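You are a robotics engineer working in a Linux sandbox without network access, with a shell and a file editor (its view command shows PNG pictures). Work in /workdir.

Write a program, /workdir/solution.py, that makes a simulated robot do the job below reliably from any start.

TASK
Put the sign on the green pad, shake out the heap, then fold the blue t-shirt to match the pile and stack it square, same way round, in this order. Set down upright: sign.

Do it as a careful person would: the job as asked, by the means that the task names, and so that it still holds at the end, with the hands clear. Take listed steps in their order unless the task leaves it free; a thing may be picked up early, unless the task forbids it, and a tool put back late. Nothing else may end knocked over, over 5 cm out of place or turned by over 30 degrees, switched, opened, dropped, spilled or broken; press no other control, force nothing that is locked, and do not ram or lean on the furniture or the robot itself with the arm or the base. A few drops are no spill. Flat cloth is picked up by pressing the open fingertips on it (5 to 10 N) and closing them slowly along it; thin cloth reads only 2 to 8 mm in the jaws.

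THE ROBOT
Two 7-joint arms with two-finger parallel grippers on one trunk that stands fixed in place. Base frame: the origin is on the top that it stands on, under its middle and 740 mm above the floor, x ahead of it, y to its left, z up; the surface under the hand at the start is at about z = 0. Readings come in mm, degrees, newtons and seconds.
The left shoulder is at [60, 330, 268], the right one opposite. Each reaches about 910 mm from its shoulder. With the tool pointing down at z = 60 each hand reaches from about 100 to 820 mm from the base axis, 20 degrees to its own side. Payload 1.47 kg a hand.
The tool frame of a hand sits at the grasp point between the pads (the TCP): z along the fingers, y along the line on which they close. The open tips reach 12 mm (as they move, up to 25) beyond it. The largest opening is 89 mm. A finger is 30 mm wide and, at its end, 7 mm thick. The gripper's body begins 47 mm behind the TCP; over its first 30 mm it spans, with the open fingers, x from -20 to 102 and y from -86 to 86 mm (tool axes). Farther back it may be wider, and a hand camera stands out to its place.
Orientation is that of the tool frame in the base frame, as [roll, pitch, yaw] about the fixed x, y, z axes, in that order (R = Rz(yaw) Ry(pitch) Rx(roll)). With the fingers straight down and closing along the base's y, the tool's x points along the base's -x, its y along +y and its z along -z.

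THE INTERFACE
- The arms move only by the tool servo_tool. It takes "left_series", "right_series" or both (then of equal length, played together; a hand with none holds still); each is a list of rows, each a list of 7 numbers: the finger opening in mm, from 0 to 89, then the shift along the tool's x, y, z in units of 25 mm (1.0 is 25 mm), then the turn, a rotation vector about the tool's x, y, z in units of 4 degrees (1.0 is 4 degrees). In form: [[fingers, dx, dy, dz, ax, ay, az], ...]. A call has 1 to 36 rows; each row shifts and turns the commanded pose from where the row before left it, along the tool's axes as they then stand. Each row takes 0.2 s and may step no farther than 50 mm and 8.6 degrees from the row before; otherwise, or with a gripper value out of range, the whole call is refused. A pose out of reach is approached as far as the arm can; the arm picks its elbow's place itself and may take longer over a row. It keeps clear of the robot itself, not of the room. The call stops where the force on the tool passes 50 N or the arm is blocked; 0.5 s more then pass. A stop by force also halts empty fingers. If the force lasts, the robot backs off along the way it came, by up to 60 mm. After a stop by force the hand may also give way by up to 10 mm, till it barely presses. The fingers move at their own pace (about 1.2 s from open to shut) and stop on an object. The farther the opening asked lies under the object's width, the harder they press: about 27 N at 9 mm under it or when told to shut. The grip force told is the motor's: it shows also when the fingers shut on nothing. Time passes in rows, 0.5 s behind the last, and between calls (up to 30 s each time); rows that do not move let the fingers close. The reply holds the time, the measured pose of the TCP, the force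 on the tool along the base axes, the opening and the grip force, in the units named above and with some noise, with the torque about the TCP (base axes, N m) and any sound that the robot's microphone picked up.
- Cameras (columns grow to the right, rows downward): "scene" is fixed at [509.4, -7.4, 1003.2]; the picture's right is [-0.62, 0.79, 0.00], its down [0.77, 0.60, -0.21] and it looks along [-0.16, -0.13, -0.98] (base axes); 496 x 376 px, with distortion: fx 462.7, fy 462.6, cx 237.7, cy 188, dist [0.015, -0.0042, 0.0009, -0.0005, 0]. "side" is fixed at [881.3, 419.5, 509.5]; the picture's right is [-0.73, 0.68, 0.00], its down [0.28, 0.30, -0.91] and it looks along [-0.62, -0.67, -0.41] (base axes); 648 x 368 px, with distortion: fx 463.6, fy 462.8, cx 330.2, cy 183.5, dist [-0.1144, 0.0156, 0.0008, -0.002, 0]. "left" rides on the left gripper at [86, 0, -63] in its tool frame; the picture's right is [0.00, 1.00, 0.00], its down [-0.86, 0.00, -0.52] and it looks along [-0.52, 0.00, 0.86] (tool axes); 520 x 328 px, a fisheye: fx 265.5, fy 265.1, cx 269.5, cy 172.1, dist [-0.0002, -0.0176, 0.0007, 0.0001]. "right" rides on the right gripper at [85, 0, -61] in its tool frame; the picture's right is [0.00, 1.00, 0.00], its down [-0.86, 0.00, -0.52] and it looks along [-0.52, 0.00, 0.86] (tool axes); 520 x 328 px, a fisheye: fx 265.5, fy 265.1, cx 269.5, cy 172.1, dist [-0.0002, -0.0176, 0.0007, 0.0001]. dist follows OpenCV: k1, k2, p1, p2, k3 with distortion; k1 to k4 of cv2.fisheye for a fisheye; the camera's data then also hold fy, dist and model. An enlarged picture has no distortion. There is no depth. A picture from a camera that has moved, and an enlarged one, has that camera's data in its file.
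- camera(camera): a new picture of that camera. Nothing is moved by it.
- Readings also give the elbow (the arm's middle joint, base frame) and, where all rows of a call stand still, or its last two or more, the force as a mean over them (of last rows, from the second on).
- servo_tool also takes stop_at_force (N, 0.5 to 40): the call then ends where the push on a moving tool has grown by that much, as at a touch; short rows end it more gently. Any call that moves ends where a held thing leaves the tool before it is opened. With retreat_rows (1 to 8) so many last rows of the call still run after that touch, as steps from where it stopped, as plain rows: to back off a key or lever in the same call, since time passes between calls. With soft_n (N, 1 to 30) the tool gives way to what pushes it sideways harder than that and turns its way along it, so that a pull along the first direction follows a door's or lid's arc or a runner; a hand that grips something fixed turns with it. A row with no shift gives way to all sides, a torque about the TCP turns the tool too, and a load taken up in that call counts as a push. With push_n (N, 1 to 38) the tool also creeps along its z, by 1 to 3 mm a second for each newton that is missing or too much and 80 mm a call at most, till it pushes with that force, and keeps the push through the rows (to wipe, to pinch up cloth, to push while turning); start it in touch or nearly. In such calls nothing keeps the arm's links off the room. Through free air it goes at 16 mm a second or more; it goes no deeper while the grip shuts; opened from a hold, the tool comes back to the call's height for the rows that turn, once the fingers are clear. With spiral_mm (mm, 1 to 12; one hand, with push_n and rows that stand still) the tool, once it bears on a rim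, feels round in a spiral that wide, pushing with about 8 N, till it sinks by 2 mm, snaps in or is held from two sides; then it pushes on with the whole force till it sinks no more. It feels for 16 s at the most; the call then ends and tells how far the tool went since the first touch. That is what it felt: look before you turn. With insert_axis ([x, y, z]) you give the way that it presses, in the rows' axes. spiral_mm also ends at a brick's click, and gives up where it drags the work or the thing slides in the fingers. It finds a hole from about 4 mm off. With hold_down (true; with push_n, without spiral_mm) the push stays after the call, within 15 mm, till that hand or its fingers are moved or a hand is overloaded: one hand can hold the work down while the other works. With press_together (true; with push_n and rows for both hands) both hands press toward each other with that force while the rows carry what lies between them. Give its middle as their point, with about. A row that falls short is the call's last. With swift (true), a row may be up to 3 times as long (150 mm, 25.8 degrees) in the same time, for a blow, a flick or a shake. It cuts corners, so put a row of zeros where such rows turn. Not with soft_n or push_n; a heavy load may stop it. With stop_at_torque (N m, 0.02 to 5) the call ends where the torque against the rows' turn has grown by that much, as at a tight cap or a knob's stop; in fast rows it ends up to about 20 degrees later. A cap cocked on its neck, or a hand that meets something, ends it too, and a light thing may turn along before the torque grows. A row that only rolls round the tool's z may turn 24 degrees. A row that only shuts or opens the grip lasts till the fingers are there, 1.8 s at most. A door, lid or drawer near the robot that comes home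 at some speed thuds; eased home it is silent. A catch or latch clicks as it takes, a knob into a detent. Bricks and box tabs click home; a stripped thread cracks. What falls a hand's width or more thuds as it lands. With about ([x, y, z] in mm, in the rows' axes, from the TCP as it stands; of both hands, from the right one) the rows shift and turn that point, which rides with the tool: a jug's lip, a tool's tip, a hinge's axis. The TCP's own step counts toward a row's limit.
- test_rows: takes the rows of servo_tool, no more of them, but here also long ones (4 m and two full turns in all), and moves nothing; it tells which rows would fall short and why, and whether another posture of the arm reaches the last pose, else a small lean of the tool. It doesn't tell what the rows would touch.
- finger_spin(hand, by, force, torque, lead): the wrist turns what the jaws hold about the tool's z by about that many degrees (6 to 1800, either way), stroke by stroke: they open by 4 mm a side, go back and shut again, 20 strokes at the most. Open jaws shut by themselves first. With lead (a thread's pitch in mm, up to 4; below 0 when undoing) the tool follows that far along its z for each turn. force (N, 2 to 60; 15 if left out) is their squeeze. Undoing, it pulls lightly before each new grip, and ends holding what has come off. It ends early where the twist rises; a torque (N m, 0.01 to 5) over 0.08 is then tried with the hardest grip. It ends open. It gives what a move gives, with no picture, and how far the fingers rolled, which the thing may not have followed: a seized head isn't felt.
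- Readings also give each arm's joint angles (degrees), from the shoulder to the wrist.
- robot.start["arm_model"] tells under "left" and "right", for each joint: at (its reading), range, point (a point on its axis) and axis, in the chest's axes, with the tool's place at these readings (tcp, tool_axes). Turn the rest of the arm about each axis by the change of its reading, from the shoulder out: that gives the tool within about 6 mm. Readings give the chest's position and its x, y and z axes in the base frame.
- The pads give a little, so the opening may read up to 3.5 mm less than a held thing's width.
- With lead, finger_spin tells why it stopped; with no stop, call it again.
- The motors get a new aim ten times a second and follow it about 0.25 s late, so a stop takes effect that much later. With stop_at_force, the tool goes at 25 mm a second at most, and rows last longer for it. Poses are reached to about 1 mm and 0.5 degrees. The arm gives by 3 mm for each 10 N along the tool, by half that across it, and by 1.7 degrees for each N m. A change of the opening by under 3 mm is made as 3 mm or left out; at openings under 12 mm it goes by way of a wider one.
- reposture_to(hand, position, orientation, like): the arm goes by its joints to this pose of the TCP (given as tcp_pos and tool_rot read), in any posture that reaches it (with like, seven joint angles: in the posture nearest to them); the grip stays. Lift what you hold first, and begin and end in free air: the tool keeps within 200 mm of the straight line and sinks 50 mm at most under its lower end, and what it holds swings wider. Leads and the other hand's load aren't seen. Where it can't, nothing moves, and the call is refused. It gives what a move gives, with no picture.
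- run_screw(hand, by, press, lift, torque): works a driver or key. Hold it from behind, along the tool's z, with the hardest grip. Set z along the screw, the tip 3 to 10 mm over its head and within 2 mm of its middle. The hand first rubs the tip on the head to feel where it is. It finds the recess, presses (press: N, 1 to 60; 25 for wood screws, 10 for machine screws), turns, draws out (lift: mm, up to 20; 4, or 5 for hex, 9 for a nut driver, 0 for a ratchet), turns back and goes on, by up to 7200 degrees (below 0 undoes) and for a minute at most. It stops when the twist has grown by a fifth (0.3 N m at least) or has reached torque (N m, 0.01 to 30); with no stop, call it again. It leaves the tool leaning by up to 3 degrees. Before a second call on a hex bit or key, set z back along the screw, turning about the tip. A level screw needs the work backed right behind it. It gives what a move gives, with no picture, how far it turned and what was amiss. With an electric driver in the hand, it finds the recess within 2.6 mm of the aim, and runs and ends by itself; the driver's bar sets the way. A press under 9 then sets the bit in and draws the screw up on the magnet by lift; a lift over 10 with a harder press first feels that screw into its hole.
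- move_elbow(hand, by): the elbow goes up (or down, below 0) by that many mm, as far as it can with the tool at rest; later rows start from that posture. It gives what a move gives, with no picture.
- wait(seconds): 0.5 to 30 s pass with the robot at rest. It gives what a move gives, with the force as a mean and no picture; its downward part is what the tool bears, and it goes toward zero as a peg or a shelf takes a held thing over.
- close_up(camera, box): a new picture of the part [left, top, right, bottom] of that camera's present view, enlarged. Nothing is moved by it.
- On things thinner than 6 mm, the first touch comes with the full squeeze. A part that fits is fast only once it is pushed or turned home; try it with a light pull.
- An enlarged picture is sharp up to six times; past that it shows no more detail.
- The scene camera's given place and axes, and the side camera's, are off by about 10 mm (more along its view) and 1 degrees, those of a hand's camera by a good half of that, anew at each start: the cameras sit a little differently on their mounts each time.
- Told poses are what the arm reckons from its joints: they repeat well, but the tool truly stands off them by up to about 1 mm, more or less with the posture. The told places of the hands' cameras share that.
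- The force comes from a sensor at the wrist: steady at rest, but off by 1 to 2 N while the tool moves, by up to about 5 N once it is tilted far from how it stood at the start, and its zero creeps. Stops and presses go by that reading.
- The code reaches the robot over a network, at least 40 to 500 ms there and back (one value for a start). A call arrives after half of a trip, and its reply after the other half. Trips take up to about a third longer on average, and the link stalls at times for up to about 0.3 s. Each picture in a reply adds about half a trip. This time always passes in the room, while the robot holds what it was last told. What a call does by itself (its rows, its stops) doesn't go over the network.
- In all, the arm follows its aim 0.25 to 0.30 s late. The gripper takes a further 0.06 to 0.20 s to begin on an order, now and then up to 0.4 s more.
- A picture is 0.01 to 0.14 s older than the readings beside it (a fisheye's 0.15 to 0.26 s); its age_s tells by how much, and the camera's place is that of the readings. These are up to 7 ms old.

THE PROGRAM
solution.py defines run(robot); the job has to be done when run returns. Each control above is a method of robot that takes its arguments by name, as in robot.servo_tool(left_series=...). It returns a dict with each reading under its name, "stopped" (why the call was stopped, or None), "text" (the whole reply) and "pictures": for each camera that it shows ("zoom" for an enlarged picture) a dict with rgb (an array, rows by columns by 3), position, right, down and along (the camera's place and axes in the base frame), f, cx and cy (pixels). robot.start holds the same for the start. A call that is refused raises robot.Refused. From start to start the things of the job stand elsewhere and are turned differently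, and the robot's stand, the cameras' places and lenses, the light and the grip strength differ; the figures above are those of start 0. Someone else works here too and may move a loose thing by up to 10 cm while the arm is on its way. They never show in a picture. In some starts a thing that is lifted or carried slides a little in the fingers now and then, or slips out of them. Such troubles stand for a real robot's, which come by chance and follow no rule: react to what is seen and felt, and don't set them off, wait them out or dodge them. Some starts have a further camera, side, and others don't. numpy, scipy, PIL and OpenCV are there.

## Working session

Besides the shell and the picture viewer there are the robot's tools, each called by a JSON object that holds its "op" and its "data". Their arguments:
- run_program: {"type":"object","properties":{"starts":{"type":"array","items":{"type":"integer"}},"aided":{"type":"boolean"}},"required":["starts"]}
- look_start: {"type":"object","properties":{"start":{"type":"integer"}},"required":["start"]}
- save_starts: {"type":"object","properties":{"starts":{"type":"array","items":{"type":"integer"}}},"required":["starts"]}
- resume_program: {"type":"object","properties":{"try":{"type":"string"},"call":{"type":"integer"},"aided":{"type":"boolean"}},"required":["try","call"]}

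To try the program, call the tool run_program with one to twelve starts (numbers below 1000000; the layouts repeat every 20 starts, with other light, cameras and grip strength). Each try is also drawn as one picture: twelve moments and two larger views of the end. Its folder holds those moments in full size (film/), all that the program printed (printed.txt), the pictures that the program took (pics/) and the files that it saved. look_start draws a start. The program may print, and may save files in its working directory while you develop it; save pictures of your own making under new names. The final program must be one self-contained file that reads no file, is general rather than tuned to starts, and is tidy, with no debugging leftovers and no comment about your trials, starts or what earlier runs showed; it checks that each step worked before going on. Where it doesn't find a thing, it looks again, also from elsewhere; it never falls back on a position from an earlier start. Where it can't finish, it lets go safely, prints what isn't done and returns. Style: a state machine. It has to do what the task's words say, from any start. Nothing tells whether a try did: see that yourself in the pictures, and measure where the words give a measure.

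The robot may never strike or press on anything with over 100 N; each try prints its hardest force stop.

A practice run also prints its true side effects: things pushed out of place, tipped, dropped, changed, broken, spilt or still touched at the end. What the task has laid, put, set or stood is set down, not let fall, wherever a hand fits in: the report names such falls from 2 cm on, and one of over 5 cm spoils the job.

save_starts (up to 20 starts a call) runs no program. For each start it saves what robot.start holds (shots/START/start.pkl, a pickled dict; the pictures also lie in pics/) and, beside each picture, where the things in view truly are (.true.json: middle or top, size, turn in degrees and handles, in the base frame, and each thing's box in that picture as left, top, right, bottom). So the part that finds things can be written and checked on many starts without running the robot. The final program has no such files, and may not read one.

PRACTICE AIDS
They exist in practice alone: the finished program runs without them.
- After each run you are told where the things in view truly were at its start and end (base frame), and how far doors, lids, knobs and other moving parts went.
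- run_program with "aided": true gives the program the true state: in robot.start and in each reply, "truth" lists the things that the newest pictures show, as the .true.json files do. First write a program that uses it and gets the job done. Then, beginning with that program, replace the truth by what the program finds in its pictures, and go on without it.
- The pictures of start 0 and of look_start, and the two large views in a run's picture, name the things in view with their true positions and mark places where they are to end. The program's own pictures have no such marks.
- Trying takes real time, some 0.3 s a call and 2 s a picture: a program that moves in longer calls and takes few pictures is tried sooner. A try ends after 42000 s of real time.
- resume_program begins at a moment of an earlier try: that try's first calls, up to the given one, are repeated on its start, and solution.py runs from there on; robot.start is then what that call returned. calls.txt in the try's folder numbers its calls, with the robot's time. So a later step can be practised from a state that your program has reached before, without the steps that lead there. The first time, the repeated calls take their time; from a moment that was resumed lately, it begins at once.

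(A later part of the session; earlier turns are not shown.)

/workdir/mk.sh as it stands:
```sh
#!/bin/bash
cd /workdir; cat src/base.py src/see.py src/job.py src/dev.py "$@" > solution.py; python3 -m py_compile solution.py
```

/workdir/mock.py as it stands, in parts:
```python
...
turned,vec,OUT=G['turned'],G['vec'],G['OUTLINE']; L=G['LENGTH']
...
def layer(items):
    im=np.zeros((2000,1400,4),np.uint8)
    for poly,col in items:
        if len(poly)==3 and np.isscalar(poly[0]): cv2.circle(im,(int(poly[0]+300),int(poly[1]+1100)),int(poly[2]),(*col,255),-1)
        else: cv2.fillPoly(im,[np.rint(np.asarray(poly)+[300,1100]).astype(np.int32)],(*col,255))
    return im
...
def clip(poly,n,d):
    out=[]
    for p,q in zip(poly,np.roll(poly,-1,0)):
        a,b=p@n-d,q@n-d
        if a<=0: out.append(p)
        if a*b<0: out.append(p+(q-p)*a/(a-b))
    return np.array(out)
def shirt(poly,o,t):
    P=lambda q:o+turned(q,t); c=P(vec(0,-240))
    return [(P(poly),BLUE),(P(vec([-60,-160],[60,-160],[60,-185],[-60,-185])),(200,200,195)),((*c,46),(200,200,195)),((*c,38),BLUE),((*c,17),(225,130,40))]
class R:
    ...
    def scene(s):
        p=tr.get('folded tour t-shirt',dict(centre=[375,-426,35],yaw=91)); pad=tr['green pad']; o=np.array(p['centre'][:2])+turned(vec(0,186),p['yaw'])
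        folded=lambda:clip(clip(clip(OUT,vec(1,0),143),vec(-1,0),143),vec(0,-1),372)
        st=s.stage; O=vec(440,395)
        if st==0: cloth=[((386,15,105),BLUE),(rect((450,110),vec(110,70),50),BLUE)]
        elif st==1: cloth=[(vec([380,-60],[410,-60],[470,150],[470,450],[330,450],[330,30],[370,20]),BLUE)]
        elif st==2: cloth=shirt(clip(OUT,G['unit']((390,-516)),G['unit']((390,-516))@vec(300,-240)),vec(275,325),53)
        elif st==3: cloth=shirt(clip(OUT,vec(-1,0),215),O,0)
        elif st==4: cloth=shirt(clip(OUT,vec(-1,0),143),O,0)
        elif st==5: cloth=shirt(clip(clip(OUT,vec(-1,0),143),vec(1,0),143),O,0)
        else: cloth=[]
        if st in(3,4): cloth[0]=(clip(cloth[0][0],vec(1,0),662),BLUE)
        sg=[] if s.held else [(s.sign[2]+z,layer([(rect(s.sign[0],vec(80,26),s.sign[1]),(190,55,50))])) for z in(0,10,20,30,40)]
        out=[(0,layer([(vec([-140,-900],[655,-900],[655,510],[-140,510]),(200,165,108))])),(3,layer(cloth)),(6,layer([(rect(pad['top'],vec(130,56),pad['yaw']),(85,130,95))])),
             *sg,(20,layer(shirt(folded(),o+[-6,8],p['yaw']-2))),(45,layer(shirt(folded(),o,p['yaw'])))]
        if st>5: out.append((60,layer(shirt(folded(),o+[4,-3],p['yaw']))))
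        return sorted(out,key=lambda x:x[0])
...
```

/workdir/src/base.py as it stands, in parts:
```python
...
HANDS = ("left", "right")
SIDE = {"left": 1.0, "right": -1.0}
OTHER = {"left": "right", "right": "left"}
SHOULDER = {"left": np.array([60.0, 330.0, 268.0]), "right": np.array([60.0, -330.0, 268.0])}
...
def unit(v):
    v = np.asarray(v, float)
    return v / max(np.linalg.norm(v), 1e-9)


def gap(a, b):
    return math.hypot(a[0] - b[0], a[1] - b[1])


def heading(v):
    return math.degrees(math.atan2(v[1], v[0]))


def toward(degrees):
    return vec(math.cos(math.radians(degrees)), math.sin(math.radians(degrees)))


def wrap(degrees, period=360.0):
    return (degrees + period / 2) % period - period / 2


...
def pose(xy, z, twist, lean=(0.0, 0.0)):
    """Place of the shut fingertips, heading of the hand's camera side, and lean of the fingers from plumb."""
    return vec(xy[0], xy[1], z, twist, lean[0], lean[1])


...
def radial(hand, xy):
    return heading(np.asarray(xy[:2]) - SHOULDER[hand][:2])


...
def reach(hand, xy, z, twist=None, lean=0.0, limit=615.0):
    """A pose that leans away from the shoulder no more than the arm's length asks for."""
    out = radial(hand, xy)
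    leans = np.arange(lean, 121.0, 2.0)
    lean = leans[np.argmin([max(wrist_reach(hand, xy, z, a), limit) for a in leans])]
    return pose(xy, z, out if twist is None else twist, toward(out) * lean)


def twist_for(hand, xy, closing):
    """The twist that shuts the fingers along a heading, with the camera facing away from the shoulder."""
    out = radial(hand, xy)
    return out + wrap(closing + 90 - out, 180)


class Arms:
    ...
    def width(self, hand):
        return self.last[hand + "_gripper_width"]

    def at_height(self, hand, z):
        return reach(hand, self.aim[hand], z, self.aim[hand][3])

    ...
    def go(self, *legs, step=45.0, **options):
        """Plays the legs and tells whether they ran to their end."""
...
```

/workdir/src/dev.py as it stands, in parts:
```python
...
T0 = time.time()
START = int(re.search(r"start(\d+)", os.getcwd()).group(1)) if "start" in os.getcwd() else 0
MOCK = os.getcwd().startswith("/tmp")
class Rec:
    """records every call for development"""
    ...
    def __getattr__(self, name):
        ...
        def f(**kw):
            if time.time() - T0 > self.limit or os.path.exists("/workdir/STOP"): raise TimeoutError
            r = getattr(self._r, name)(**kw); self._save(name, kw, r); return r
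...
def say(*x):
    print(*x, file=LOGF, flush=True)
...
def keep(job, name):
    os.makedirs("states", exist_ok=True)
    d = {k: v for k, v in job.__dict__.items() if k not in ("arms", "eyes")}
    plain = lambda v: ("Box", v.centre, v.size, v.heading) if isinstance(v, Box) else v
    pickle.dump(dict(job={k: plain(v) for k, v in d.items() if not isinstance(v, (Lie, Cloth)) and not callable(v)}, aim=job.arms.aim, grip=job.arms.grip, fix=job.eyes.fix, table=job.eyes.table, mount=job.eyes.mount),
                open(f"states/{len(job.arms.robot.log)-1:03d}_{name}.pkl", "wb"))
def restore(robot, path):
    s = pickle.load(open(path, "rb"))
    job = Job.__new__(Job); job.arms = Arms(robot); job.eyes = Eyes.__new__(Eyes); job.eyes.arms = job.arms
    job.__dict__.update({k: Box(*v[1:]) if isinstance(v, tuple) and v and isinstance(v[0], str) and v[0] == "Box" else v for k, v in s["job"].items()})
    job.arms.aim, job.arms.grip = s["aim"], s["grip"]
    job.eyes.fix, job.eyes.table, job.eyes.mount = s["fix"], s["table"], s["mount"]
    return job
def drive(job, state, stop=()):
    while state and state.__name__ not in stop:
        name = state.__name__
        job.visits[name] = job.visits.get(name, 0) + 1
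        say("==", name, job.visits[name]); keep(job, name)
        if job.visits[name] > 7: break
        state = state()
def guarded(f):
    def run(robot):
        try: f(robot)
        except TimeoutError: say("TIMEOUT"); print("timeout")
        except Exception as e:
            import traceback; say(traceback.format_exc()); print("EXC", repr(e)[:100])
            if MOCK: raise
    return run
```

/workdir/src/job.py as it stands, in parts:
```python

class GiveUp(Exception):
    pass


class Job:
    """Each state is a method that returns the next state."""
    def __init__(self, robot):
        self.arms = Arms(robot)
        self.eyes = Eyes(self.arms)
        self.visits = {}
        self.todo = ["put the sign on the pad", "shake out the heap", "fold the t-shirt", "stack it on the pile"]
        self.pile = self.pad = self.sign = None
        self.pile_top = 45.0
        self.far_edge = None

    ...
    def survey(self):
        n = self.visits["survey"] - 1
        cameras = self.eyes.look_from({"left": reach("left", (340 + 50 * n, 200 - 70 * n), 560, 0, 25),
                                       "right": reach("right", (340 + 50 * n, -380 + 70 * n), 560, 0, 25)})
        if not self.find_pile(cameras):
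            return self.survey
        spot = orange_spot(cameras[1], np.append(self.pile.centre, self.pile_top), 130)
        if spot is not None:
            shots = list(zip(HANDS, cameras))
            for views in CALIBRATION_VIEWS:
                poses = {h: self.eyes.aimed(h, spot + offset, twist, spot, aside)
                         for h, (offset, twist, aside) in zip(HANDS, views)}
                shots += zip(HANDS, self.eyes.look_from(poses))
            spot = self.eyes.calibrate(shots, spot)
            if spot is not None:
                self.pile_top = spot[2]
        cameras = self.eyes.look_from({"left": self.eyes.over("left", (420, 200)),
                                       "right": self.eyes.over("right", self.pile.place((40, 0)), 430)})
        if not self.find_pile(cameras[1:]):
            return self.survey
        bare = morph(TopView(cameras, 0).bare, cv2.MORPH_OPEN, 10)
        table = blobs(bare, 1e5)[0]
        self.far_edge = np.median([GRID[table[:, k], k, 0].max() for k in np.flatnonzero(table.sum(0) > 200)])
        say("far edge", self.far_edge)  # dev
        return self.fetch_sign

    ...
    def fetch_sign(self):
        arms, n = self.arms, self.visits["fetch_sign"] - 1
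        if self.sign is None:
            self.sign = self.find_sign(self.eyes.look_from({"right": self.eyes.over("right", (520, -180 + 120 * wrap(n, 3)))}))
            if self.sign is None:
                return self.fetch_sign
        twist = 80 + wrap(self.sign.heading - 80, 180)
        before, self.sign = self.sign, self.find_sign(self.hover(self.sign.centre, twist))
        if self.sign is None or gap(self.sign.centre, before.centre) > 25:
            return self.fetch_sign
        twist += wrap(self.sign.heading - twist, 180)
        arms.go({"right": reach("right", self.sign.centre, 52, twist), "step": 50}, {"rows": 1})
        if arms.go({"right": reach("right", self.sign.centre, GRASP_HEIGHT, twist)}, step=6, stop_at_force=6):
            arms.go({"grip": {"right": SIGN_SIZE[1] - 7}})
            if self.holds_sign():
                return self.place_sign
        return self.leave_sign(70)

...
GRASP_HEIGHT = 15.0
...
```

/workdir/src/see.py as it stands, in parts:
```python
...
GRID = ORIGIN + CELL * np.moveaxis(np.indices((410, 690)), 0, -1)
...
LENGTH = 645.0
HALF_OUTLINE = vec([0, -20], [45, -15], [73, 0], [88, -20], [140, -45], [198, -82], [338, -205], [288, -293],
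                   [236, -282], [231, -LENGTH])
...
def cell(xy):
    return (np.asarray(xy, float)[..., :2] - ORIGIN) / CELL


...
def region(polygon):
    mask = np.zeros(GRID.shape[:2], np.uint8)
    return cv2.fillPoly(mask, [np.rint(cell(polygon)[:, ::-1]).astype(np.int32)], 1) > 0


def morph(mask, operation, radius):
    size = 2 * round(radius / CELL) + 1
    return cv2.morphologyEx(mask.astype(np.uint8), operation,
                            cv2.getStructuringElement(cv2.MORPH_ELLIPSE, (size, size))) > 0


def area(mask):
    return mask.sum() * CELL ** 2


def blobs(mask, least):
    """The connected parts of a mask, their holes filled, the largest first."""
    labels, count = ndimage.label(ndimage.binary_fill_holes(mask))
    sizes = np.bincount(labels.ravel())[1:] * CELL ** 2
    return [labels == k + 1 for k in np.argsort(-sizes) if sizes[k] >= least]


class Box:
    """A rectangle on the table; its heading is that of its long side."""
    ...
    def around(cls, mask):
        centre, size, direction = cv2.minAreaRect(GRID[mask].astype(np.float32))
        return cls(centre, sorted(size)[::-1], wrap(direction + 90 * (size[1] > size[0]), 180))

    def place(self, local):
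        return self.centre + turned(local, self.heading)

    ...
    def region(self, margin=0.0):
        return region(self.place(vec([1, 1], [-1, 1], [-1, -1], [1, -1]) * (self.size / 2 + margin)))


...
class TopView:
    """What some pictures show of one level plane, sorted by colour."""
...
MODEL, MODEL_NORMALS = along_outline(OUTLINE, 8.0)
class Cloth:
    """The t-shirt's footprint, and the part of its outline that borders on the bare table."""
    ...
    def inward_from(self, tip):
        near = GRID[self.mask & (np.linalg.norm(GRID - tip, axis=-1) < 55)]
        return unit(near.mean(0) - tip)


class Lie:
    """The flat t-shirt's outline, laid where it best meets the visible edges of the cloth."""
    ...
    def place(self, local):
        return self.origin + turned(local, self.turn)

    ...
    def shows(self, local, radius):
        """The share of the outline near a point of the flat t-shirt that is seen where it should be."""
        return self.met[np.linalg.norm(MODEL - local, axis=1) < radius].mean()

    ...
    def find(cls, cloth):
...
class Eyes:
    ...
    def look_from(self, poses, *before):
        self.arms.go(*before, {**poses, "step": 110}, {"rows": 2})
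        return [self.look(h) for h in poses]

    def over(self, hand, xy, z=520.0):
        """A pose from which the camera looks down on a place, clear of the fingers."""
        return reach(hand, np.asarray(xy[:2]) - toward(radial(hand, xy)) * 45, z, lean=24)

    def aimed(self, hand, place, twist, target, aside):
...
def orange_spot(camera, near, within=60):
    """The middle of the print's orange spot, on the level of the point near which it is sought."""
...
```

View /workdir/v/a.jpg

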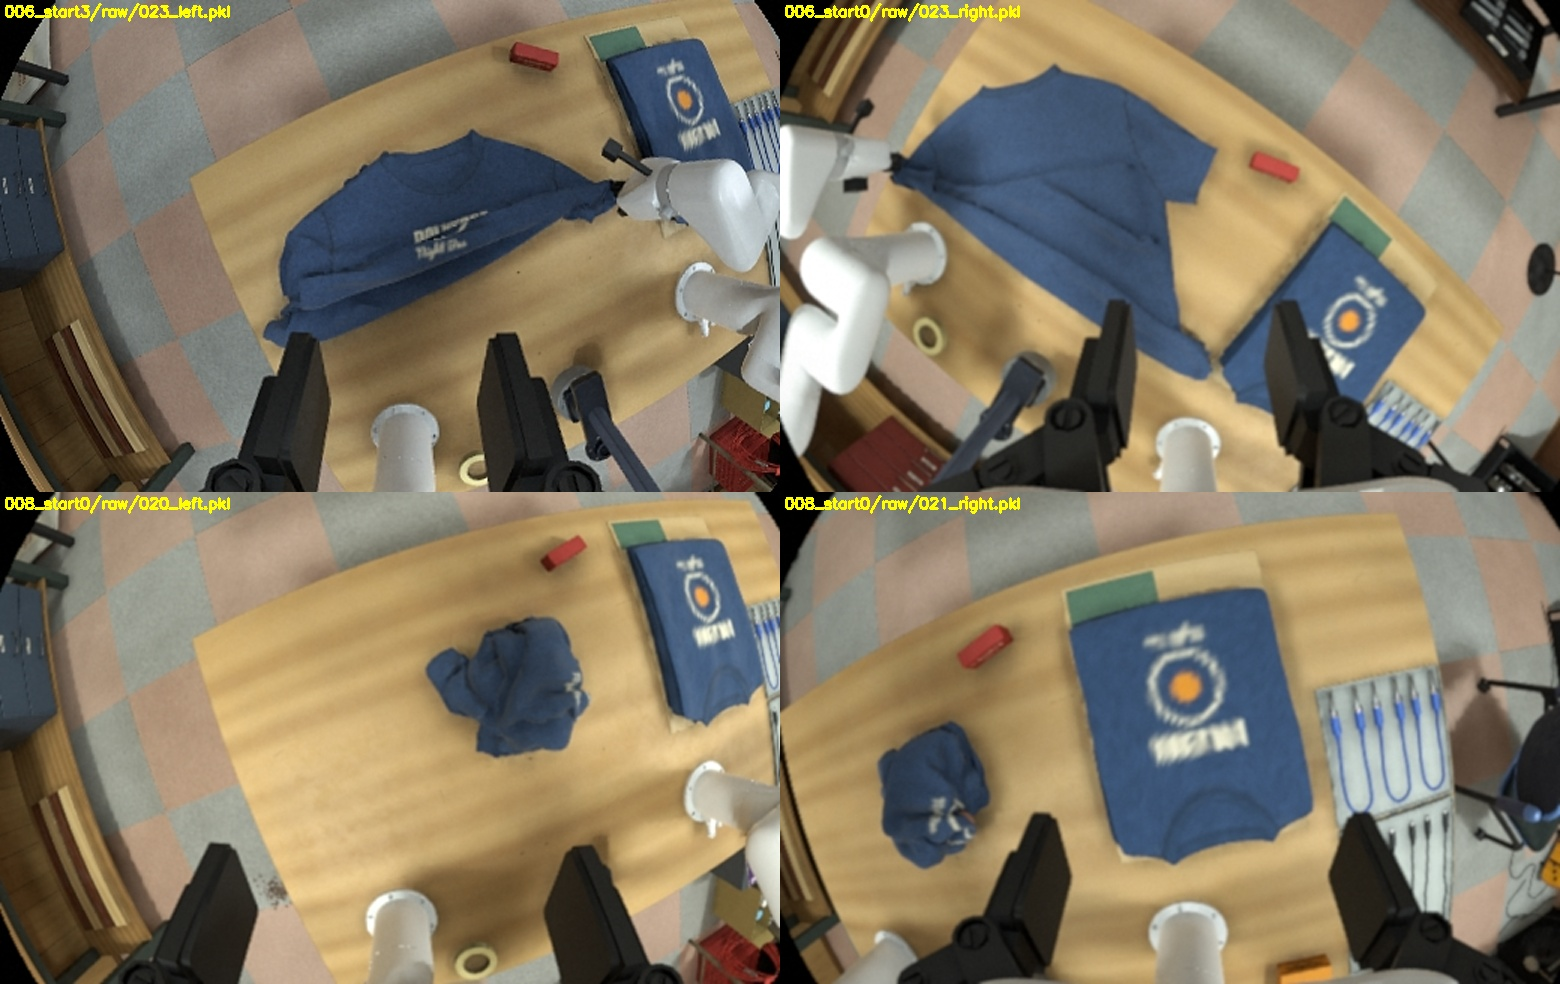

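```bash
cd /workdir; python3 - <<'E'
s=open('src/job.py').read()
s=s.replace('''class GiveUp(Exception):
    pass
''','''class Slipped(Exception):
    """A hand has lost the cloth, or was stopped while it carried it."""


def pair(middle, z, span, twists, direction=90.0, tilt=0.0):
    """Poses of both hands, a span apart; the left one lies in the given direction from the right one."""
    level_span, rise = span / 2 * toward(tilt)
    return {h: reach(h, middle + SIDE[h] * level_span * toward(direction), z - SIDE[h] * rise, twist, limit=620)
            for h, twist in zip(HANDS, twists)}


def shake(poses):
    """Legs that jerk the hands down and up twice."""
    return [{"rows": 1}] + [{**{h: p - [0, 0, drop, 0, 0, 0] for h, p in poses.items()}, "step": 140}
                            for drop in (130, 0, 130, 0)] + [{"rows": 2}]
''')
s=s.replace('''        self.pile = self.pad = self.sign = None
        self.pile_top = 45.0
''','''        self.pile = self.pad = self.sign = self.spot = None
        self.cloth = self.lie = None
        self.pile_top = 40.0
''')
s=s.replace('''                self.pile_top = spot[2]
''','''                self.spot, self.pile_top = spot[:2], spot[2]
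''')
s=s.replace('''        bare = morph(TopView(cameras, 0).bare, cv2.MORPH_OPEN, 10)
        table = blobs(bare, 1e5)[0]
        self.far_edge = np.median([GRID[table[:, k], k, 0].max() for k in np.flatnonzero(table.sum(0) > 200)])
''','''        table = blobs(morph(TopView(cameras, 0).bare, cv2.MORPH_OPEN, 10), 0)[0]
        self.far_edge = np.percentile([GRID[table[:, k], k, 0].max() for k in np.flatnonzero(table.sum(0) > 200)], 20)
''')
s=s.replace('''

GRASP_HEIGHT''','''
    # Handling cloth

    def holds(self, *hands):
        return all(self.arms.grip[h] == 0 and self.arms.width(h) > 1 for h in hands)

    def pinch(self, grabs, surface=0.0, clear=100.0):
        """Presses the open fingertips on the cloth and shuts them along it; a grab is a place and a twist."""
        arms = self.arms
        low = {h: reach(h, xy, surface + 5, twist, limit=635) for h, (xy, twist) in grabs.items()}
        high = {h: reach(h, p, surface + clear, p[3]) for h, p in low.items()}
        arms.go({**high, "grip": dict.fromkeys(low, V["jaw"]), "step": 100}, {"rows": 1}, {**low, "step": 40})
        if not arms.go(*[{"grip": dict.fromkeys(low, opening)} for opening in V["closing"]], push_n=6):
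            arms.go({"grip": dict.fromkeys(low, 0)})
        return self.holds(*low)

    def let_go(self, *hands):
        arms = self.arms
        arms.go({"grip": dict.fromkeys(hands, 36), "rows": 3}, {h: arms.at_height(h, arms.aim[h][2] + 90) for h in hands})

    def carry(self, *legs, **options):
        held = [h for h in HANDS if self.holds(h)]
        if not (self.arms.go(*legs, **options) or "stop_at_force" in options) or not self.holds(*held):
            raise Slipped

    def span(self):
        return np.linalg.norm(self.arms.aim["left"][:3] - self.arms.aim["right"][:3])

    def stretch(self, most):
        """Draws the hands apart till the cloth between them is taut; returns their distance."""
        aim = self.arms.aim
        apart = np.append(unit(aim["left"][:3] - aim["right"][:3]) * most / 2, [0, 0, 0])
        self.carry({h: aim[h] + SIDE[h] * apart for h in HANDS}, step=4.5, stop_at_force=2.5)
        say("span", round(self.span()))  # dev
        return self.span() - 3

    def see_cloth(self, places, z=520.0):
        """Looks down on the given places and fits the flat t-shirt's outline to the cloth."""
        cameras = self.eyes.look_from({h: self.eyes.over(h, xy, z) for h, xy in places.items()})
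        view = TopView(cameras, 4)
        on_table = GRID[..., 0] < self.far_edge
        view.bare &= on_table
        masks = blobs(view.blue & on_table & ~self.pile.region(25), 5000)
        self.cloth = Cloth(view, masks[0]) if masks else None
        self.lie = self.cloth and Lie.find(self.cloth)
        self.cameras = cameras
        picture(self, view)  # dev
        return self.cloth

    def on_edge(self, lateral, end):
        """A place just inside the shoulder's edge (end 1) or the hem (end -1), as they really lie."""
        lie = self.lie
        along = end * toward(lie.turn + 90)
        height = np.interp(abs(lateral), *HALF_OUTLINE[2:7].T) if end > 0 else -LENGTH
        edge = self.cloth.edge(lie.place((lateral, height)), along, 70)
        return None if edge is None else edge - along * (24 if end > 0 else 18)

    def line_grabs(self, laterals):
        """Grabs at both ends of a line along the t-shirt, with the fingers shutting across it."""
        places = {h: self.on_edge(lateral, SIDE[h]) for h, lateral in laterals.items()}
        if any(xy is None or not 178 < gap(xy, SHOULDER[h]) < 720 for h, xy in places.items()):
            return None
        return {h: (xy, twist_for(h, xy, self.lie.turn) if h == "right" else self.lie.turn - 90) for h, xy in places.items()}

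    # Shaking out

    def study(self):
        """Looks at the loose t-shirt and chooses the next step."""
        if not self.see_cloth({"left": (400, 260), "right": (400, -40)}):
            return self.study
        lie = self.lie
        if lie and lie.score > 700 and abs(wrap(lie.turn)) < 20 and lie.face_up and lie.shows((0, -LENGTH), 200) > 0.5:
            return self.fold_near
        if lie and lie.score > 600 and abs(wrap(lie.turn)) < 75 and lie.shows((-215, -LENGTH), 70) > 0.6:
            return self.take_side
        return self.take_tip

    def take_tip(self):
        """Takes a sleeve's end, or else what sticks out most, with the left hand."""
        if self.visits["take_tip"] > 1: flag(self)  # dev
        tips = [(tip + 22 * inward, inward) for tip, inward in self.cloth.tips()]
        if self.lie and self.lie.score > 600:
            ends = [vec(side * 338, -205) for side in (1, -1)]
            tips = [(self.lie.place(end * [0.93, 1.02]), unit(self.lie.place((0, -200)) - self.lie.place(end)))
                    for end in ends if self.lie.shows(end, 60) > 0.7] + tips
        xy, inward = next((tip for tip in tips if 180 < gap(tip[0], SHOULDER["left"]) < 720), tips[0])
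        out = radial("left", xy)
        self.turn = wrap(-80 - heading(inward)) * V["follow"]
        twist = min((out + wrap(heading(inward) + 90 * k - out) for k in range(1, 4, 2 - V["follow"])),
                    key=lambda t: max(abs(t - out), abs(t + self.turn)))
        if not V["follow"]: self.turn = 16 - twist  # dev
        say("tip", xy.round(), round(heading(inward)), "twist", round(twist), "turn", round(self.turn))  # dev
        self.arms.go({"right": pose((300, -420), 420, -20), "step": 110})
        if self.pinch({"left": (xy, twist)}, clear=180):
            return self.draw_out
        self.let_go("left")
        return self.study

    def draw_out(self):
        """Lets the t-shirt hang from one hand, shakes it and draws it out on the table like a rope."""
        arms = self.arms
        hand = "left" if self.holds("left") else "right"
        other, side = OTHER[hand], SIDE[hand]
        twist = np.clip(arms.aim[hand][3] + self.turn, -105, 100)
        top = {hand: reach(hand, (LANE, 60 * side), 1020, twist - 50 * side)}
        self.carry({hand: arms.at_height(hand, max(arms.aim[hand][2], 250)), "step": 80},
                   {**top, other: pose((330, -400 * side), 420, -10 * side), "step": 100}, *shake(top))
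        peek(self)  # dev
        first, last = ((LANE, -60), (LANE, 450)) if hand == "left" else ((LANE, 200), (LANE, -220))
        self.carry({hand: reach(hand, first, 790, twist - 50 * side)}, {hand: reach(hand, last, 370, twist)}, step=70)
        return self.take_end

    def take_end(self):
        """The free hand takes the end that hung lowest: the corner across from the one that is held."""
        holder = "left" if self.holds("left") else "right"
        hand, held = OTHER[holder], self.arms.aim[holder]
        if not self.see_cloth({hand: (LANE, held[1] - SIDE[holder] * 440)}, 440):
            return self.draw_out
        tip = max(self.cloth.outline, key=lambda p: gap(p, held) * (SIDE[holder] * (held[1] - p[1]) > 0))
        inward = self.cloth.inward_from(tip)
        xy = tip + 22 * inward
        say("end", xy.round(), round(heading(inward)))  # dev
        if self.pinch({hand: (xy, twist_for(hand, xy, heading(inward)))}):
            return self.spread
        self.let_go(hand)
        return self.take_end

    def spread(self):
        """Shakes the t-shirt between both hands and lays it away from the robot."""
        arms = self.arms
        twists = [arms.aim[h][3] for h in HANDS]
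        self.carry({h: arms.at_height(h, max(arms.aim[h][2], 300)) for h in HANDS},
                   pair(vec(450, MIDDLE), 680, self.span(), twists), step=90)
        span = self.stretch(170)
        self.carry(*shake(pair(vec(450, MIDDLE), 680, span, twists)))
        peek(self)  # dev
        self.carry(*[pair(vec(x, MIDDLE), z, span - 10, twists) for x, z in ((215, 540), (215, 500), (330, 410), (620, 130))],
                   {**pair(vec(self.far_edge - 30, MIDDLE), 25, span - 10, twists), "step": 45}, step=70)
        self.let_go("left")
        return self.take_shoulder

    def take_shoulder(self):
        """The left hand takes the shoulder on the side whose hem corner the right hand holds."""
        lie = self.see_cloth({"left": (330, 130)}, 480) and self.lie
        if lie and lie.score > 500 and gap(lie.place((-215, -LENGTH + 20)), self.arms.aim["right"]) < 130:
            grabs = self.line_grabs({"left": -V["seam"]})
            if grabs:
                if self.pinch(grabs):
                    return self.lay_flat
                self.let_go("left")
                return self.take_shoulder
        self.let_go("right")
        return self.study

    def take_side(self):
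        grabs = self.line_grabs({"left": -V["seam"], "right": -200})
        if grabs is None:
            return self.take_tip
        if self.pinch(grabs):
            return self.lay_flat
        self.let_go(*HANDS)
        return self.study

    def lay_flat(self):
        """Shakes the t-shirt by one side and draws it over the table's far edge toward the robot."""
        arms = self.arms
        twists, direction = (-90, np.clip(arms.aim["right"][3] - self.lie.turn, -50, 90)), 90 - (215 - V["seam"]) / 9.6
        tilt = V["tilt"]
        self.carry({h: arms.at_height(h, 200) for h in HANDS}, pair(vec(480, 70), 680, self.span(), twists, direction, tilt), step=90)
        span = self.stretch(90)
        self.carry(*shake(pair(vec(480, 70), 680, span, twists, direction, tilt)))
        peek(self)  # dev
        y = self.pile.centre[1] + self.pile.size[1] / 2 + 65 + span / 2
        beyond = vec(self.far_edge + 55, y)
        self.carry(pair(beyond, 610, span, twists, direction, tilt), pair(beyond, 130, span, twists, direction, tilt),
                   {**pair(vec(self.far_edge - 120, y), 70, span, twists, direction), "step": 50},
                   {**pair(vec(230 + (215 - V["seam"]) / 2 - 13, y), 20, span, twists, direction), "step": 50}, step=80)
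        self.let_go(*HANDS)
        return self.study

    def recover(self):
        """After a slip: one hand starts again with what it still holds."""
        flag(self)  # dev
        arms, self.turn = self.arms, 0.0
        held = [h for h in HANDS if self.holds(h)]
        self.let_go(*[h for h in HANDS if h not in held[:1]])
        return self.draw_out if held else self.study

    # Folding

    def fold_under(self, lateral, drag, shaken=False):
        """Lifts a line along the t-shirt till the side beyond it hangs, and lays it down on that side."""
        grabs = self.line_grabs(dict.fromkeys(HANDS, lateral))
        if grabs is None or not self.pinch(grabs):
            self.let_go(*HANDS)
            return False
        aim, inward = self.arms.aim, -np.sign(lateral) * toward(self.lie.turn)
        middle, twists = (aim["left"][:2] + aim["right"][:2]) / 2, [aim[h][3] for h in HANDS]
        direction, span = heading(aim["left"] - aim["right"]), self.span()

        def at(shift, z):
            return pair(middle + shift * inward, z, span, twists, direction)
        self.carry(at(35, 25), at(V["lift"] + 10, V["lift"]), step=55)
        span = self.stretch(40)
        peek(self)  # dev
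        if shaken:
            beyond = self.far_edge + 55 - middle[0]
            self.carry(at(beyond, 400), *shake(at(beyond, 400)), at(beyond, 200), {**at(beyond - 200, 70), "step": 50},
                       {**at(20 - drag, 14), "step": 50}, step=80)
        else:
            self.carry(at(V["lift"] - 70, V["lift"] - 55), at(30 - drag / 2, 30), {**at(20 - drag, 14), "step": 25})
        self.let_go(*HANDS)
        return True

    def fold_near(self):
        if self.visits["fold_near"] == 1:  # dev
            self.todo.remove("shake out the heap")
        line = self.lie.place((-HALF_WIDTH, -LENGTH / 2))
        if not self.fold_under(-HALF_WIDTH, np.clip(line[0] + 20 - 250, 0, 80), V["full"]):
            return self.study
        return self.fold_far

    def fold_far(self):
        self.see_cloth({"left": (400, 260), "right": (400, -40)})
        if not self.fold_under(HALF_WIDTH, 0):
            return self.fold_far
        return self.take_across

    def take_across(self):
        """Takes the folded strip on the line where it is to be doubled."""
        cloth = self.see_cloth({"left": (380, 260), "right": (380, -40)})
        strip = Box.around(cloth.mask)
        direction = wrap(strip.heading - 90, 180)
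        up, across = toward(direction + 90), toward(direction)
        line = strip.centre + up * (strip.size[0] / 2 - 368)
        near, far = (cloth.edge(line + side * HALF_WIDTH * across, side * across, 100) for side in (-1, 1))
        say("strip", strip.centre.round(), strip.size.round(), round(direction, 1), near, far)  # dev
        if near is None or far is None or gap(near, far) < 200:
            return None
        half = max(gap(near, far) / 2 - V["inset"], 98)
        if self.pinch({h: ((near + far) / 2 + SIDE[h] * half * across, direction + twist) for h, twist in zip(HANDS, V["twists"])}, 4):
            return self.stack
        self.let_go(*HANDS)
        return self.take_across

    def stack(self):
        """Lifts the strip so that it doubles, turns it and lays it on the pile, collar first."""
        aim, pile = self.arms.aim, self.pile
        start, span = (aim["left"][:2] + aim["right"][:2]) / 2, self.span()
        direction, twists = heading(aim["left"] - aim["right"]), vec(*[aim[h][3] for h in HANDS])
        turn = pile.heading + 90 - direction

        def at(middle, z, share=1.0):
            return pair(middle, z, span, twists + share * (turn - vec(V["lag"], 0)), direction + share * turn)
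        up, half = toward(direction + 90), pile.size[0] / 2
        self.carry(at(start + V["ahead"] * up, 300, 0), at(start + V["ahead"] / 2 * up, 450, 0), step=55)
        peek(self)  # dev
        self.carry(at(vec(390, -100), 450, 0.33), at(vec(320, -300), 450, 0.72), at(pile.place((-half - 5, 0)), 440), {"rows": 2}, step=55)
        peek(self)  # dev
        top = self.pile_top
        self.carry({**at(pile.place((-half - 5, 0)), top + 365), "step": 25}, at(pile.place((-half + 70, 0)), top + 305),
                   at(pile.place((half - 45, 0)), top + 45), {**at(pile.place((half - 18, 0)), top + 22), "step": 15}, step=40)
        peek(self)  # dev
        self.let_go(*HANDS)
        return self.check_stack

    def check_stack(self):
        camera, = self.eyes.look_from({"left": pose((330, 200), 400, -20), "right": self.eyes.over("right", self.pile.place((40, 0)), 430)})[1:]
        view = TopView([camera], self.pile_top + 10)
        box = Box.around(blobs(morph(view.blue, cv2.MORPH_OPEN, 8), 6e4)[0])
        spot = orange_spot(camera, np.append(self.spot, self.pile_top + 20))
        say("stack", box.centre.round(), box.size.round(), box.heading, "spot", spot, self.spot)  # dev
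        return None


LANE = 420.0
MIDDLE = 110.0
HALF_WIDTH = 143.0
GRASP_HEIGHT''')
open('src/job.py','w').write(s)

s=open('src/see.py').read()
s=s.replace('''        return reach(hand, np.asarray(xy[:2]) - toward(radial(hand, xy)) * 45, z, lean=24)
''','''        lean = np.clip((gap(xy, SHOULDER[hand]) - 170) / 8, 8, 24)
        beyond = (z + 105) * math.tan(math.radians(24 - lean)) - toward(lean) @ [86, -88]
        return reach(hand, np.asarray(xy[:2]) + toward(radial(hand, xy)) * beyond, z, lean=lean)
''')
open('src/see.py','w').write(s)

s=open('src/dev.py').read()
s=s.replace('''        state = state()
''','''        try: state = state()
        except Slipped: say("SLIPPED"); state = job.recover
''')
s=s.replace('''if time.time() - T0 > self.limit or os.path.exists("/workdir/STOP"): raise TimeoutError''','''if time.time() - T0 > self.limit or os.path.exists("/workdir/STOP") or (not MOCK and len(os.listdir("/workdir/flags")) >= BATCH): raise TimeoutError''')
s=s.replace('''if k not in ("arms", "eyes")}''','''if k not in ("arms", "eyes", "cameras")}''')
s=s.replace('''    job.arms.aim, job.arms.grip =''','''    job.cloth = job.lie = None
    job.arms.aim, job.arms.grip =''')
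s=s.replace('''            if MOCK: raise
''','''            if MOCK: raise
        flag(None)
''')
s+='''BATCH = 6
def flag(job):
    if not MOCK: open(f"/workdir/flags/{START}", "w").close()
def peek(job):
    r = job.arms.robot
    try: r.camera(camera="side")
    except r.Refused: r.camera(camera="scene")
def picture(job, view):
    n = len(job.arms.robot.log) - 1; c, l = job.cloth, job.lie
    if c: say(f"   #{n} cloth area {area(c.mask):.0f} ink {area(c.ink):.0f}", *([f"lie {l.origin.round()} turn {wrap(l.turn):.1f} score {l.score:.0f} stray {l.stray:.0f} up {l.face_up} hem {l.shows((0, -LENGTH), 200):.2f} seam {l.shows((-198, -82), 70):.2f}"] if l else []))
    u, w, br = np.moveaxis(view.tone + vec(-.6, -.19, 5.0), -1, 0); r = br - (u + w) / 3
    im = np.ascontiguousarray(np.clip(np.exp(np.stack([r + u, r + w, r], -1)) - 4, 0, 255).astype(np.uint8))
    P = lambda p: tuple(np.rint(cell(p)[::-1]).astype(int).tolist())
    if c:
        for p, f in zip(c.outline, c.free): cv2.circle(im, P(p), 0, (255, 255, 255) if f else (255, 0, 255), -1)
    if l:
        for p, m in zip(l.place(MODEL), l.met): cv2.circle(im, P(p), 1, (0, 255, 0) if m else (0, 0, 255), -1)
    os.makedirs("seen", exist_ok=True); cv2.imwrite(f"seen/{n:03d}.png", im[40:380, 210:660][::-1, ::-1])
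'''
open('src/dev.py','w').write(s)
open('e6.py','w').write('''V = dict(jaw=50, closing=(50, 50, 36, 24, 12, 0, 0), follow=0, seam=190, tilt=0, lift=225, full=False, inset=38, twists=(-10, 0), lag=8, ahead=120)
V.update({0: dict(),
          1: dict(seam=165, full=True, twists=(-160, 20), lag=0, inset=42, closing=(50, 50, 25, 0)),
          4: dict(seam=145, tilt=0, lift=245, ahead=0, jaw=40, closing=(40, 40, 20, 0)),
          2: dict(follow=1, seam=190, tilt=8, lift=205, twists=(-160, 20), lag=0, inset=42),
          3: dict(follow=0, seam=165, tilt=5, full=True, ahead=60, closing=(50, 50, 30, 12, 0)),
          7: dict(follow=1, seam=165, jaw=40, closing=(40, 40, 28, 14, 0), inset=30)}[START])
@guarded
def run(robot):
    robot = Rec(robot, 6600)
    job = Job(robot); say(V)
    drive(job, job.survey)
''')
s=open('mock.py').read()
s=s.replace("vec(275,325),53)","vec(160,215),53)").replace("(45,layer(shirt(folded(),o,p","(37,layer(shirt(folded(),o,p").replace("out.append((60,","out.append((55,")
s=s.replace("elif st==5: cloth","elif st==5: cloth").replace("O=vec(440,395)","O=vec(440-60*(st>3),415)")
open('mock.py','w').write(s)
E
mkdir -p flags; sed -i 's#cd /workdir;#cd /workdir; rm -f flags/*;#' mk.sh; ./mk.sh e6.py; python3 mock.py 0; grep -v "^ #.*look_from" /tmp/m/start0/log.txt | cut -c1-250 | sed -n '22,200p'
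```

```text
mock end t 173 true fix {'left': [0.06, -0.06, 0.29, 0.42, -2.14, 1.45], 'right': [0.59, 0.43, -0.32, -5.06, -2.49, 0.17]}
   #36 cloth area 39112 ink 0 lie [ 85. -38.] turn 142.3 score 206 stray 360 up False hem 0.00 seam 0.12
== take_tip 1
tip [466. 147.] -93 twist -3 turn 19
 #37 take_tip real 8 t=42.0  | r [300, -420, 420, -20, 0, 0] F[0.0, 0.0, -0.1] w70.0
 #38 pinch real 8 t=44.9  | l [466, 147, 5, -3, 0, 0] F[-0.1, 0.0, 0.0] w50.0
 #39 pinch real 8 t=49.2  | l [466, 147, 5, -3, 0, 0] F[-0.1, 0.0, 0.0] w4.0
== draw_out 1
 #40 carry real 8 t=53.9  | l [420, 60, 1020, -34, 93, -70] F[-0.1, 0.0, 0.0] w4.0 | r [330, -400, 420, -10, 0, 0] F[0.0, 0.0, -0.1] w70.0
 #42 carry real 8 t=57.8  | l [420, 450, 370, 16, 0, 0] F[-0.1, 0.0, 0.0] w4.0
== take_end 1
   #44 cloth area 61812 ink 0 lie [975. 217.] turn -90.1 score 530 stray 1228 up False hem 1.00 seam 0.00
end [394. -40.] 74
 #45 pinch real 9 t=62.6  | r [394, -40, 5, -16, 0, 0] F[0.0, 0.0, -0.1] w50.0
 #46 pinch real 9 t=66.9  | r [394, -40, 5, -16, 0, 0] F[0.0, 0.0, -0.1] w4.0
== spread 1
 #47 carry real 9 t=69.6  | l [450, 416, 680, 16, 35, 8] F[-0.1, 0.0, 0.0] w4.0 | r [450, -196, 680, -16, 34, 12] F[0.0, 0.0, -0.1] w4.0
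 #48 carry real 9 t=74.3  | l [450, 501, 680, 16, 35, 8] F[-0.1, 0.0, 0.0] w4.0 | r [450, -281, 680, -16, 34, 12] F[0.0, 0.0, -0.1] w4.0
span 781
 #49 carry real 9 t=76.6  | l [450, 499, 680, 16, 35, 15] F[-0.1, 0.0, 0.0] w4.0 | r [450, -279, 680, -16, 36, 5] F[0.0, 0.0, -0.1] w4.0
 #51 carry real 9 t=81.1  | l [624, 494, 25, 16, 0, 0] F[-0.1, 0.0, 0.0] w4.0 | r [624, -274, 25, -16, 0, 0] F[0.0, 0.0, -0.1] w4.0
 #52 let_go real 9 t=83.0  | l [624, 494, 115, 16, 0, 0] F[-0.1, 0.0, 0.0] w36.0
== take_shoulder 1
   #54 cloth area 209180 ink 6124 lie [160. 215.] turn 52.9 score 1172 stray 0 up True hem 0.00 seam 1.00
 #55 pinch real 10 t=88.4  | l [127, 2, 5, -37, 0, 0] F[-0.1, 0.0, 0.0] w50.0
 #56 pinch real 10 t=92.7  | l [127, 2, 5, -37, 0, 0] F[-0.1, 0.0, 0.0] w4.0
== lay_flat 1
 #57 carry real 10 t=95.8  | l [493, 354, 680, -90, 38, 2] F[-0.1, 0.0, 0.0] w4.0 | r [467, -214, 680, -50, 37, 10] F[0.0, 0.0, -0.1] w4.0
 #58 carry real 10 t=98.9  | l [495, 399, 680, -90, 38, 2] F[-0.1, 0.0, 0.0] w4.0 | r [465, -259, 680, -50, 37, 10] F[0.0, 0.0, -0.1] w4.0
span 659
 #59 carry real 10 t=101.2  | l [495, 398, 680, -90, 38, 6] F[-0.1, 0.0, 0.0] w4.0 | r [465, -258, 680, -50, 35, 6] F[0.0, 0.0, -0.1] w4.0
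 #61 carry real 10 t=106.5  | l [244, 450, 20, -90, 0, 0] F[-0.1, 0.0, 0.0] w4.0 | r [215, -205, 20, -50, 0, 0] F[0.0, 0.0, -0.1] w4.0
 #62 let_go real 10 t=108.4  | l [244, 450, 110, -90, 0, 0] F[-0.1, 0.0, 0.0] w36.0 | r [215, -205, 110, -50, 0, 0] F[0.0, 0.0, -0.1] w36.0
== study 2
   #65 cloth area 259872 ink 6160 lie [452. 416.] turn 0.5 score 1163 stray 0 up True hem 1.00 seam 0.82
== fold_near 1
 #66 pinch real 11 t=113.8  | l [310, 351, 5, -89, 0, 0] F[-0.1, 0.0, 0.0] w50.0 | r [315, -210, 5, 91, 0, 0] F[0.0, 0.0, -0.1] w50.0
 #67 pinch real 11 t=118.1  | l [310, 351, 5, -89, 0, 0] F[-0.1, 0.0, 0.0] w4.0 | r [315, -210, 5, 91, 0, 0] F[0.0, 0.0, -0.1] w4.0
 #68 carry real 11 t=120.4  | l [545, 353, 225, -89, 0, 0] F[-0.1, 0.0, 0.0] w4.0 | r [550, -208, 225, 91, 0, 0] F[0.0, 0.0, -0.1] w4.0
 #69 carry real 11 t=122.3  | l [545, 373, 225, -89, 0, 0] F[-0.1, 0.0, 0.0] w4.0 | r [550, -228, 225, 91, 0, 0] F[0.0, 0.0, -0.1] w4.0
span 601
 #71 carry real 11 t=125.6  | l [250, 369, 14, -89, 0, 0] F[-0.1, 0.0, 0.0] w4.0 | r [255, -229, 14, 91, 0, 0] F[0.0, 0.0, -0.1] w4.0
 #72 let_go real 11 t=127.5  | l [250, 369, 104, -89, 0, 0] F[-0.1, 0.0, 0.0] w36.0 | r [255, -229, 104, 91, 0, 0] F[0.0, 0.0, -0.1] w36.0
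== fold_far 1
   #75 cloth area 235924 ink 6148 lie [380. 415.] turn -0.0 score 1239 stray 0 up True hem 0.86 seam 0.12
 #76 pinch real 12 t=132.9  | l [523, 343, 5, -90, 0, 0] F[-0.1, 0.0, 0.0] w50.0 | r [523, -211, 5, 90, 0, 0] F[0.0, 0.0, -0.1] w50.0
 #77 pinch real 12 t=137.2  | l [523, 343, 5, -90, 0, 0] F[-0.1, 0.0, 0.0] w4.0 | r [523, -211, 5, 90, 0, 0] F[0.0, 0.0, -0.1] w4.0
 #78 carry real 12 t=139.5  | l [288, 343, 225, -90, 0, 0] F[-0.1, 0.0, 0.0] w4.0 | r [288, -211, 225, 90, 0, 0] F[0.0, 0.0, -0.1] w4.0
 #79 carry real 12 t=141.4  | l [288, 363, 225, -90, 0, 0] F[-0.1, 0.0, 0.0] w4.0 | r [288, -231, 225, 90, 0, 0] F[0.0, 0.0, -0.1] w4.0
span 594
 #81 carry real 12 t=144.3  | l [503, 362, 14, -90, 0, 0] F[-0.1, 0.0, 0.0] w4.0 | r [503, -229, 14, 90, 0, 0] F[0.0, 0.0, -0.1] w4.0
 #82 let_go real 12 t=146.2  | l [503, 362, 104, -90, 0, 0] F[-0.1, 0.0, 0.0] w36.0 | r [503, -229, 104, 90, 0, 0] F[0.0, 0.0, -0.1] w36.0
== take_across 1
   #85 cloth area 178332 ink 6228 lie [380. 415.] turn -0.0 score 614 stray 0 up True hem 0.74 seam 0.12
strip [381.  92.] [644. 286.] 0.0 [238.  46.] [522.  46.]
 #86 pinch real 13 t=151.6  | l [484, 46, 9, -10, 0, 0] F[-0.1, 0.0, 0.0] w50.0 | r [276, 46, 9, 0, 0, 0] F[0.0, 0.0, -0.1] w50.0
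 #87 pinch real 13 t=155.9  | l [484, 46, 9, -10, 0, 0] F[-0.1, 0.0, 0.0] w4.0 | r [276, 46, 9, 0, 0, 0] F[0.0, 0.0, -0.1] w4.0
== stack 1
 #88 carry real 13 t=158.6  | l [484, 106, 450, -10, 0, 0] F[-0.1, 0.0, 0.0] w4.0 | r [276, 106, 450, 0, 0, 0] F[0.0, 0.0, -0.1] w4.0
 #90 carry real 13 t=162.9  | l [187, -308, 440, 71, 5, -24] F[-0.1, 0.0, 0.0] w4.0 | r [182, -516, 440, 89, 0, 0] F[0.0, 0.0, -0.1] w4.0
 #92 carry real 13 t=167.6  | l [552, -316, 59, 71, 17, -22] F[-0.1, 0.0, 0.0] w4.0 | r [547, -524, 59, 89, 0, 0] F[0.0, 0.0, -0.1] w4.0
 #94 let_go real 13 t=169.7  | l [552, -316, 149, 71, 18, -24] F[-0.1, 0.0, 0.0] w36.0 | r [547, -524, 149, 89, 0, 0] F[0.0, 0.0, -0.1] w36.0
== check_stack 1
stack [ 384. -419.] [377. 291.] -0.8680572509765625 spot [ 433.12699849 -420.02304032   57.18051075] [ 428.94768053 -416.98933962]
```

```bash
cd /workdir; python3 - <<'E'
s=open('src/job.py').read()
s=s.replace('for k in range(1, 4, 2 - V["follow"])),','for k in range(1 - V["follow"], 4, 2 - V["follow"])),')
s=s.replace('step=4.5, stop_at_force=2.5)','step=4.5, stop_at_force=3)').replace('return self.span() - 3','return self.span() - 4')
open('src/job.py','w').write(s)
E
./mk.sh e6.py; for s in 1 2; do python3 mock.py $s; grep -E "reach|^tip|Error|== " /tmp/m/start$s/log.txt | cut -c1-200 | tr '\n' ' '; echo; done
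```

```text
mock end t 172 true fix {'left': [0.16, 0.37, 0.15, -5.21, 3.62, 1.79], 'right': [-0.24, 0.26, 0.16, 1.18, 0.11, 2.19]}
== survey 1 == fetch_sign 1 == place_sign 1 == check_sign 1 == study 1 == take_tip 1 tip [465. 147.] -94 twist -4 turn 20 == draw_out 1 == take_end 1 == spread 1 == take_shoulder 1 == lay_flat 1 == study 2 == fold_near 1 == fold_far 1 == take_across 1 == stack 1 == check_stack 1 
mock end t 173 true fix {'left': [0.09, -0.24, -0.19, -9.77, 7.2, 4.58], 'right': [-0.15, 0.35, 0.13, -2.22, 3.91, -1.24]}
== survey 1 == fetch_sign 1 == place_sign 1 == check_sign 1 == study 1 == take_tip 1 tip [461. 151.] -84 twist 6 turn 4 == draw_out 1 == take_end 1 == spread 1 == take_shoulder 1 == lay_flat 1 == study 2 == fold_near 1 == fold_far 1 == take_across 1 == stack 1 == check_stack 1 
```

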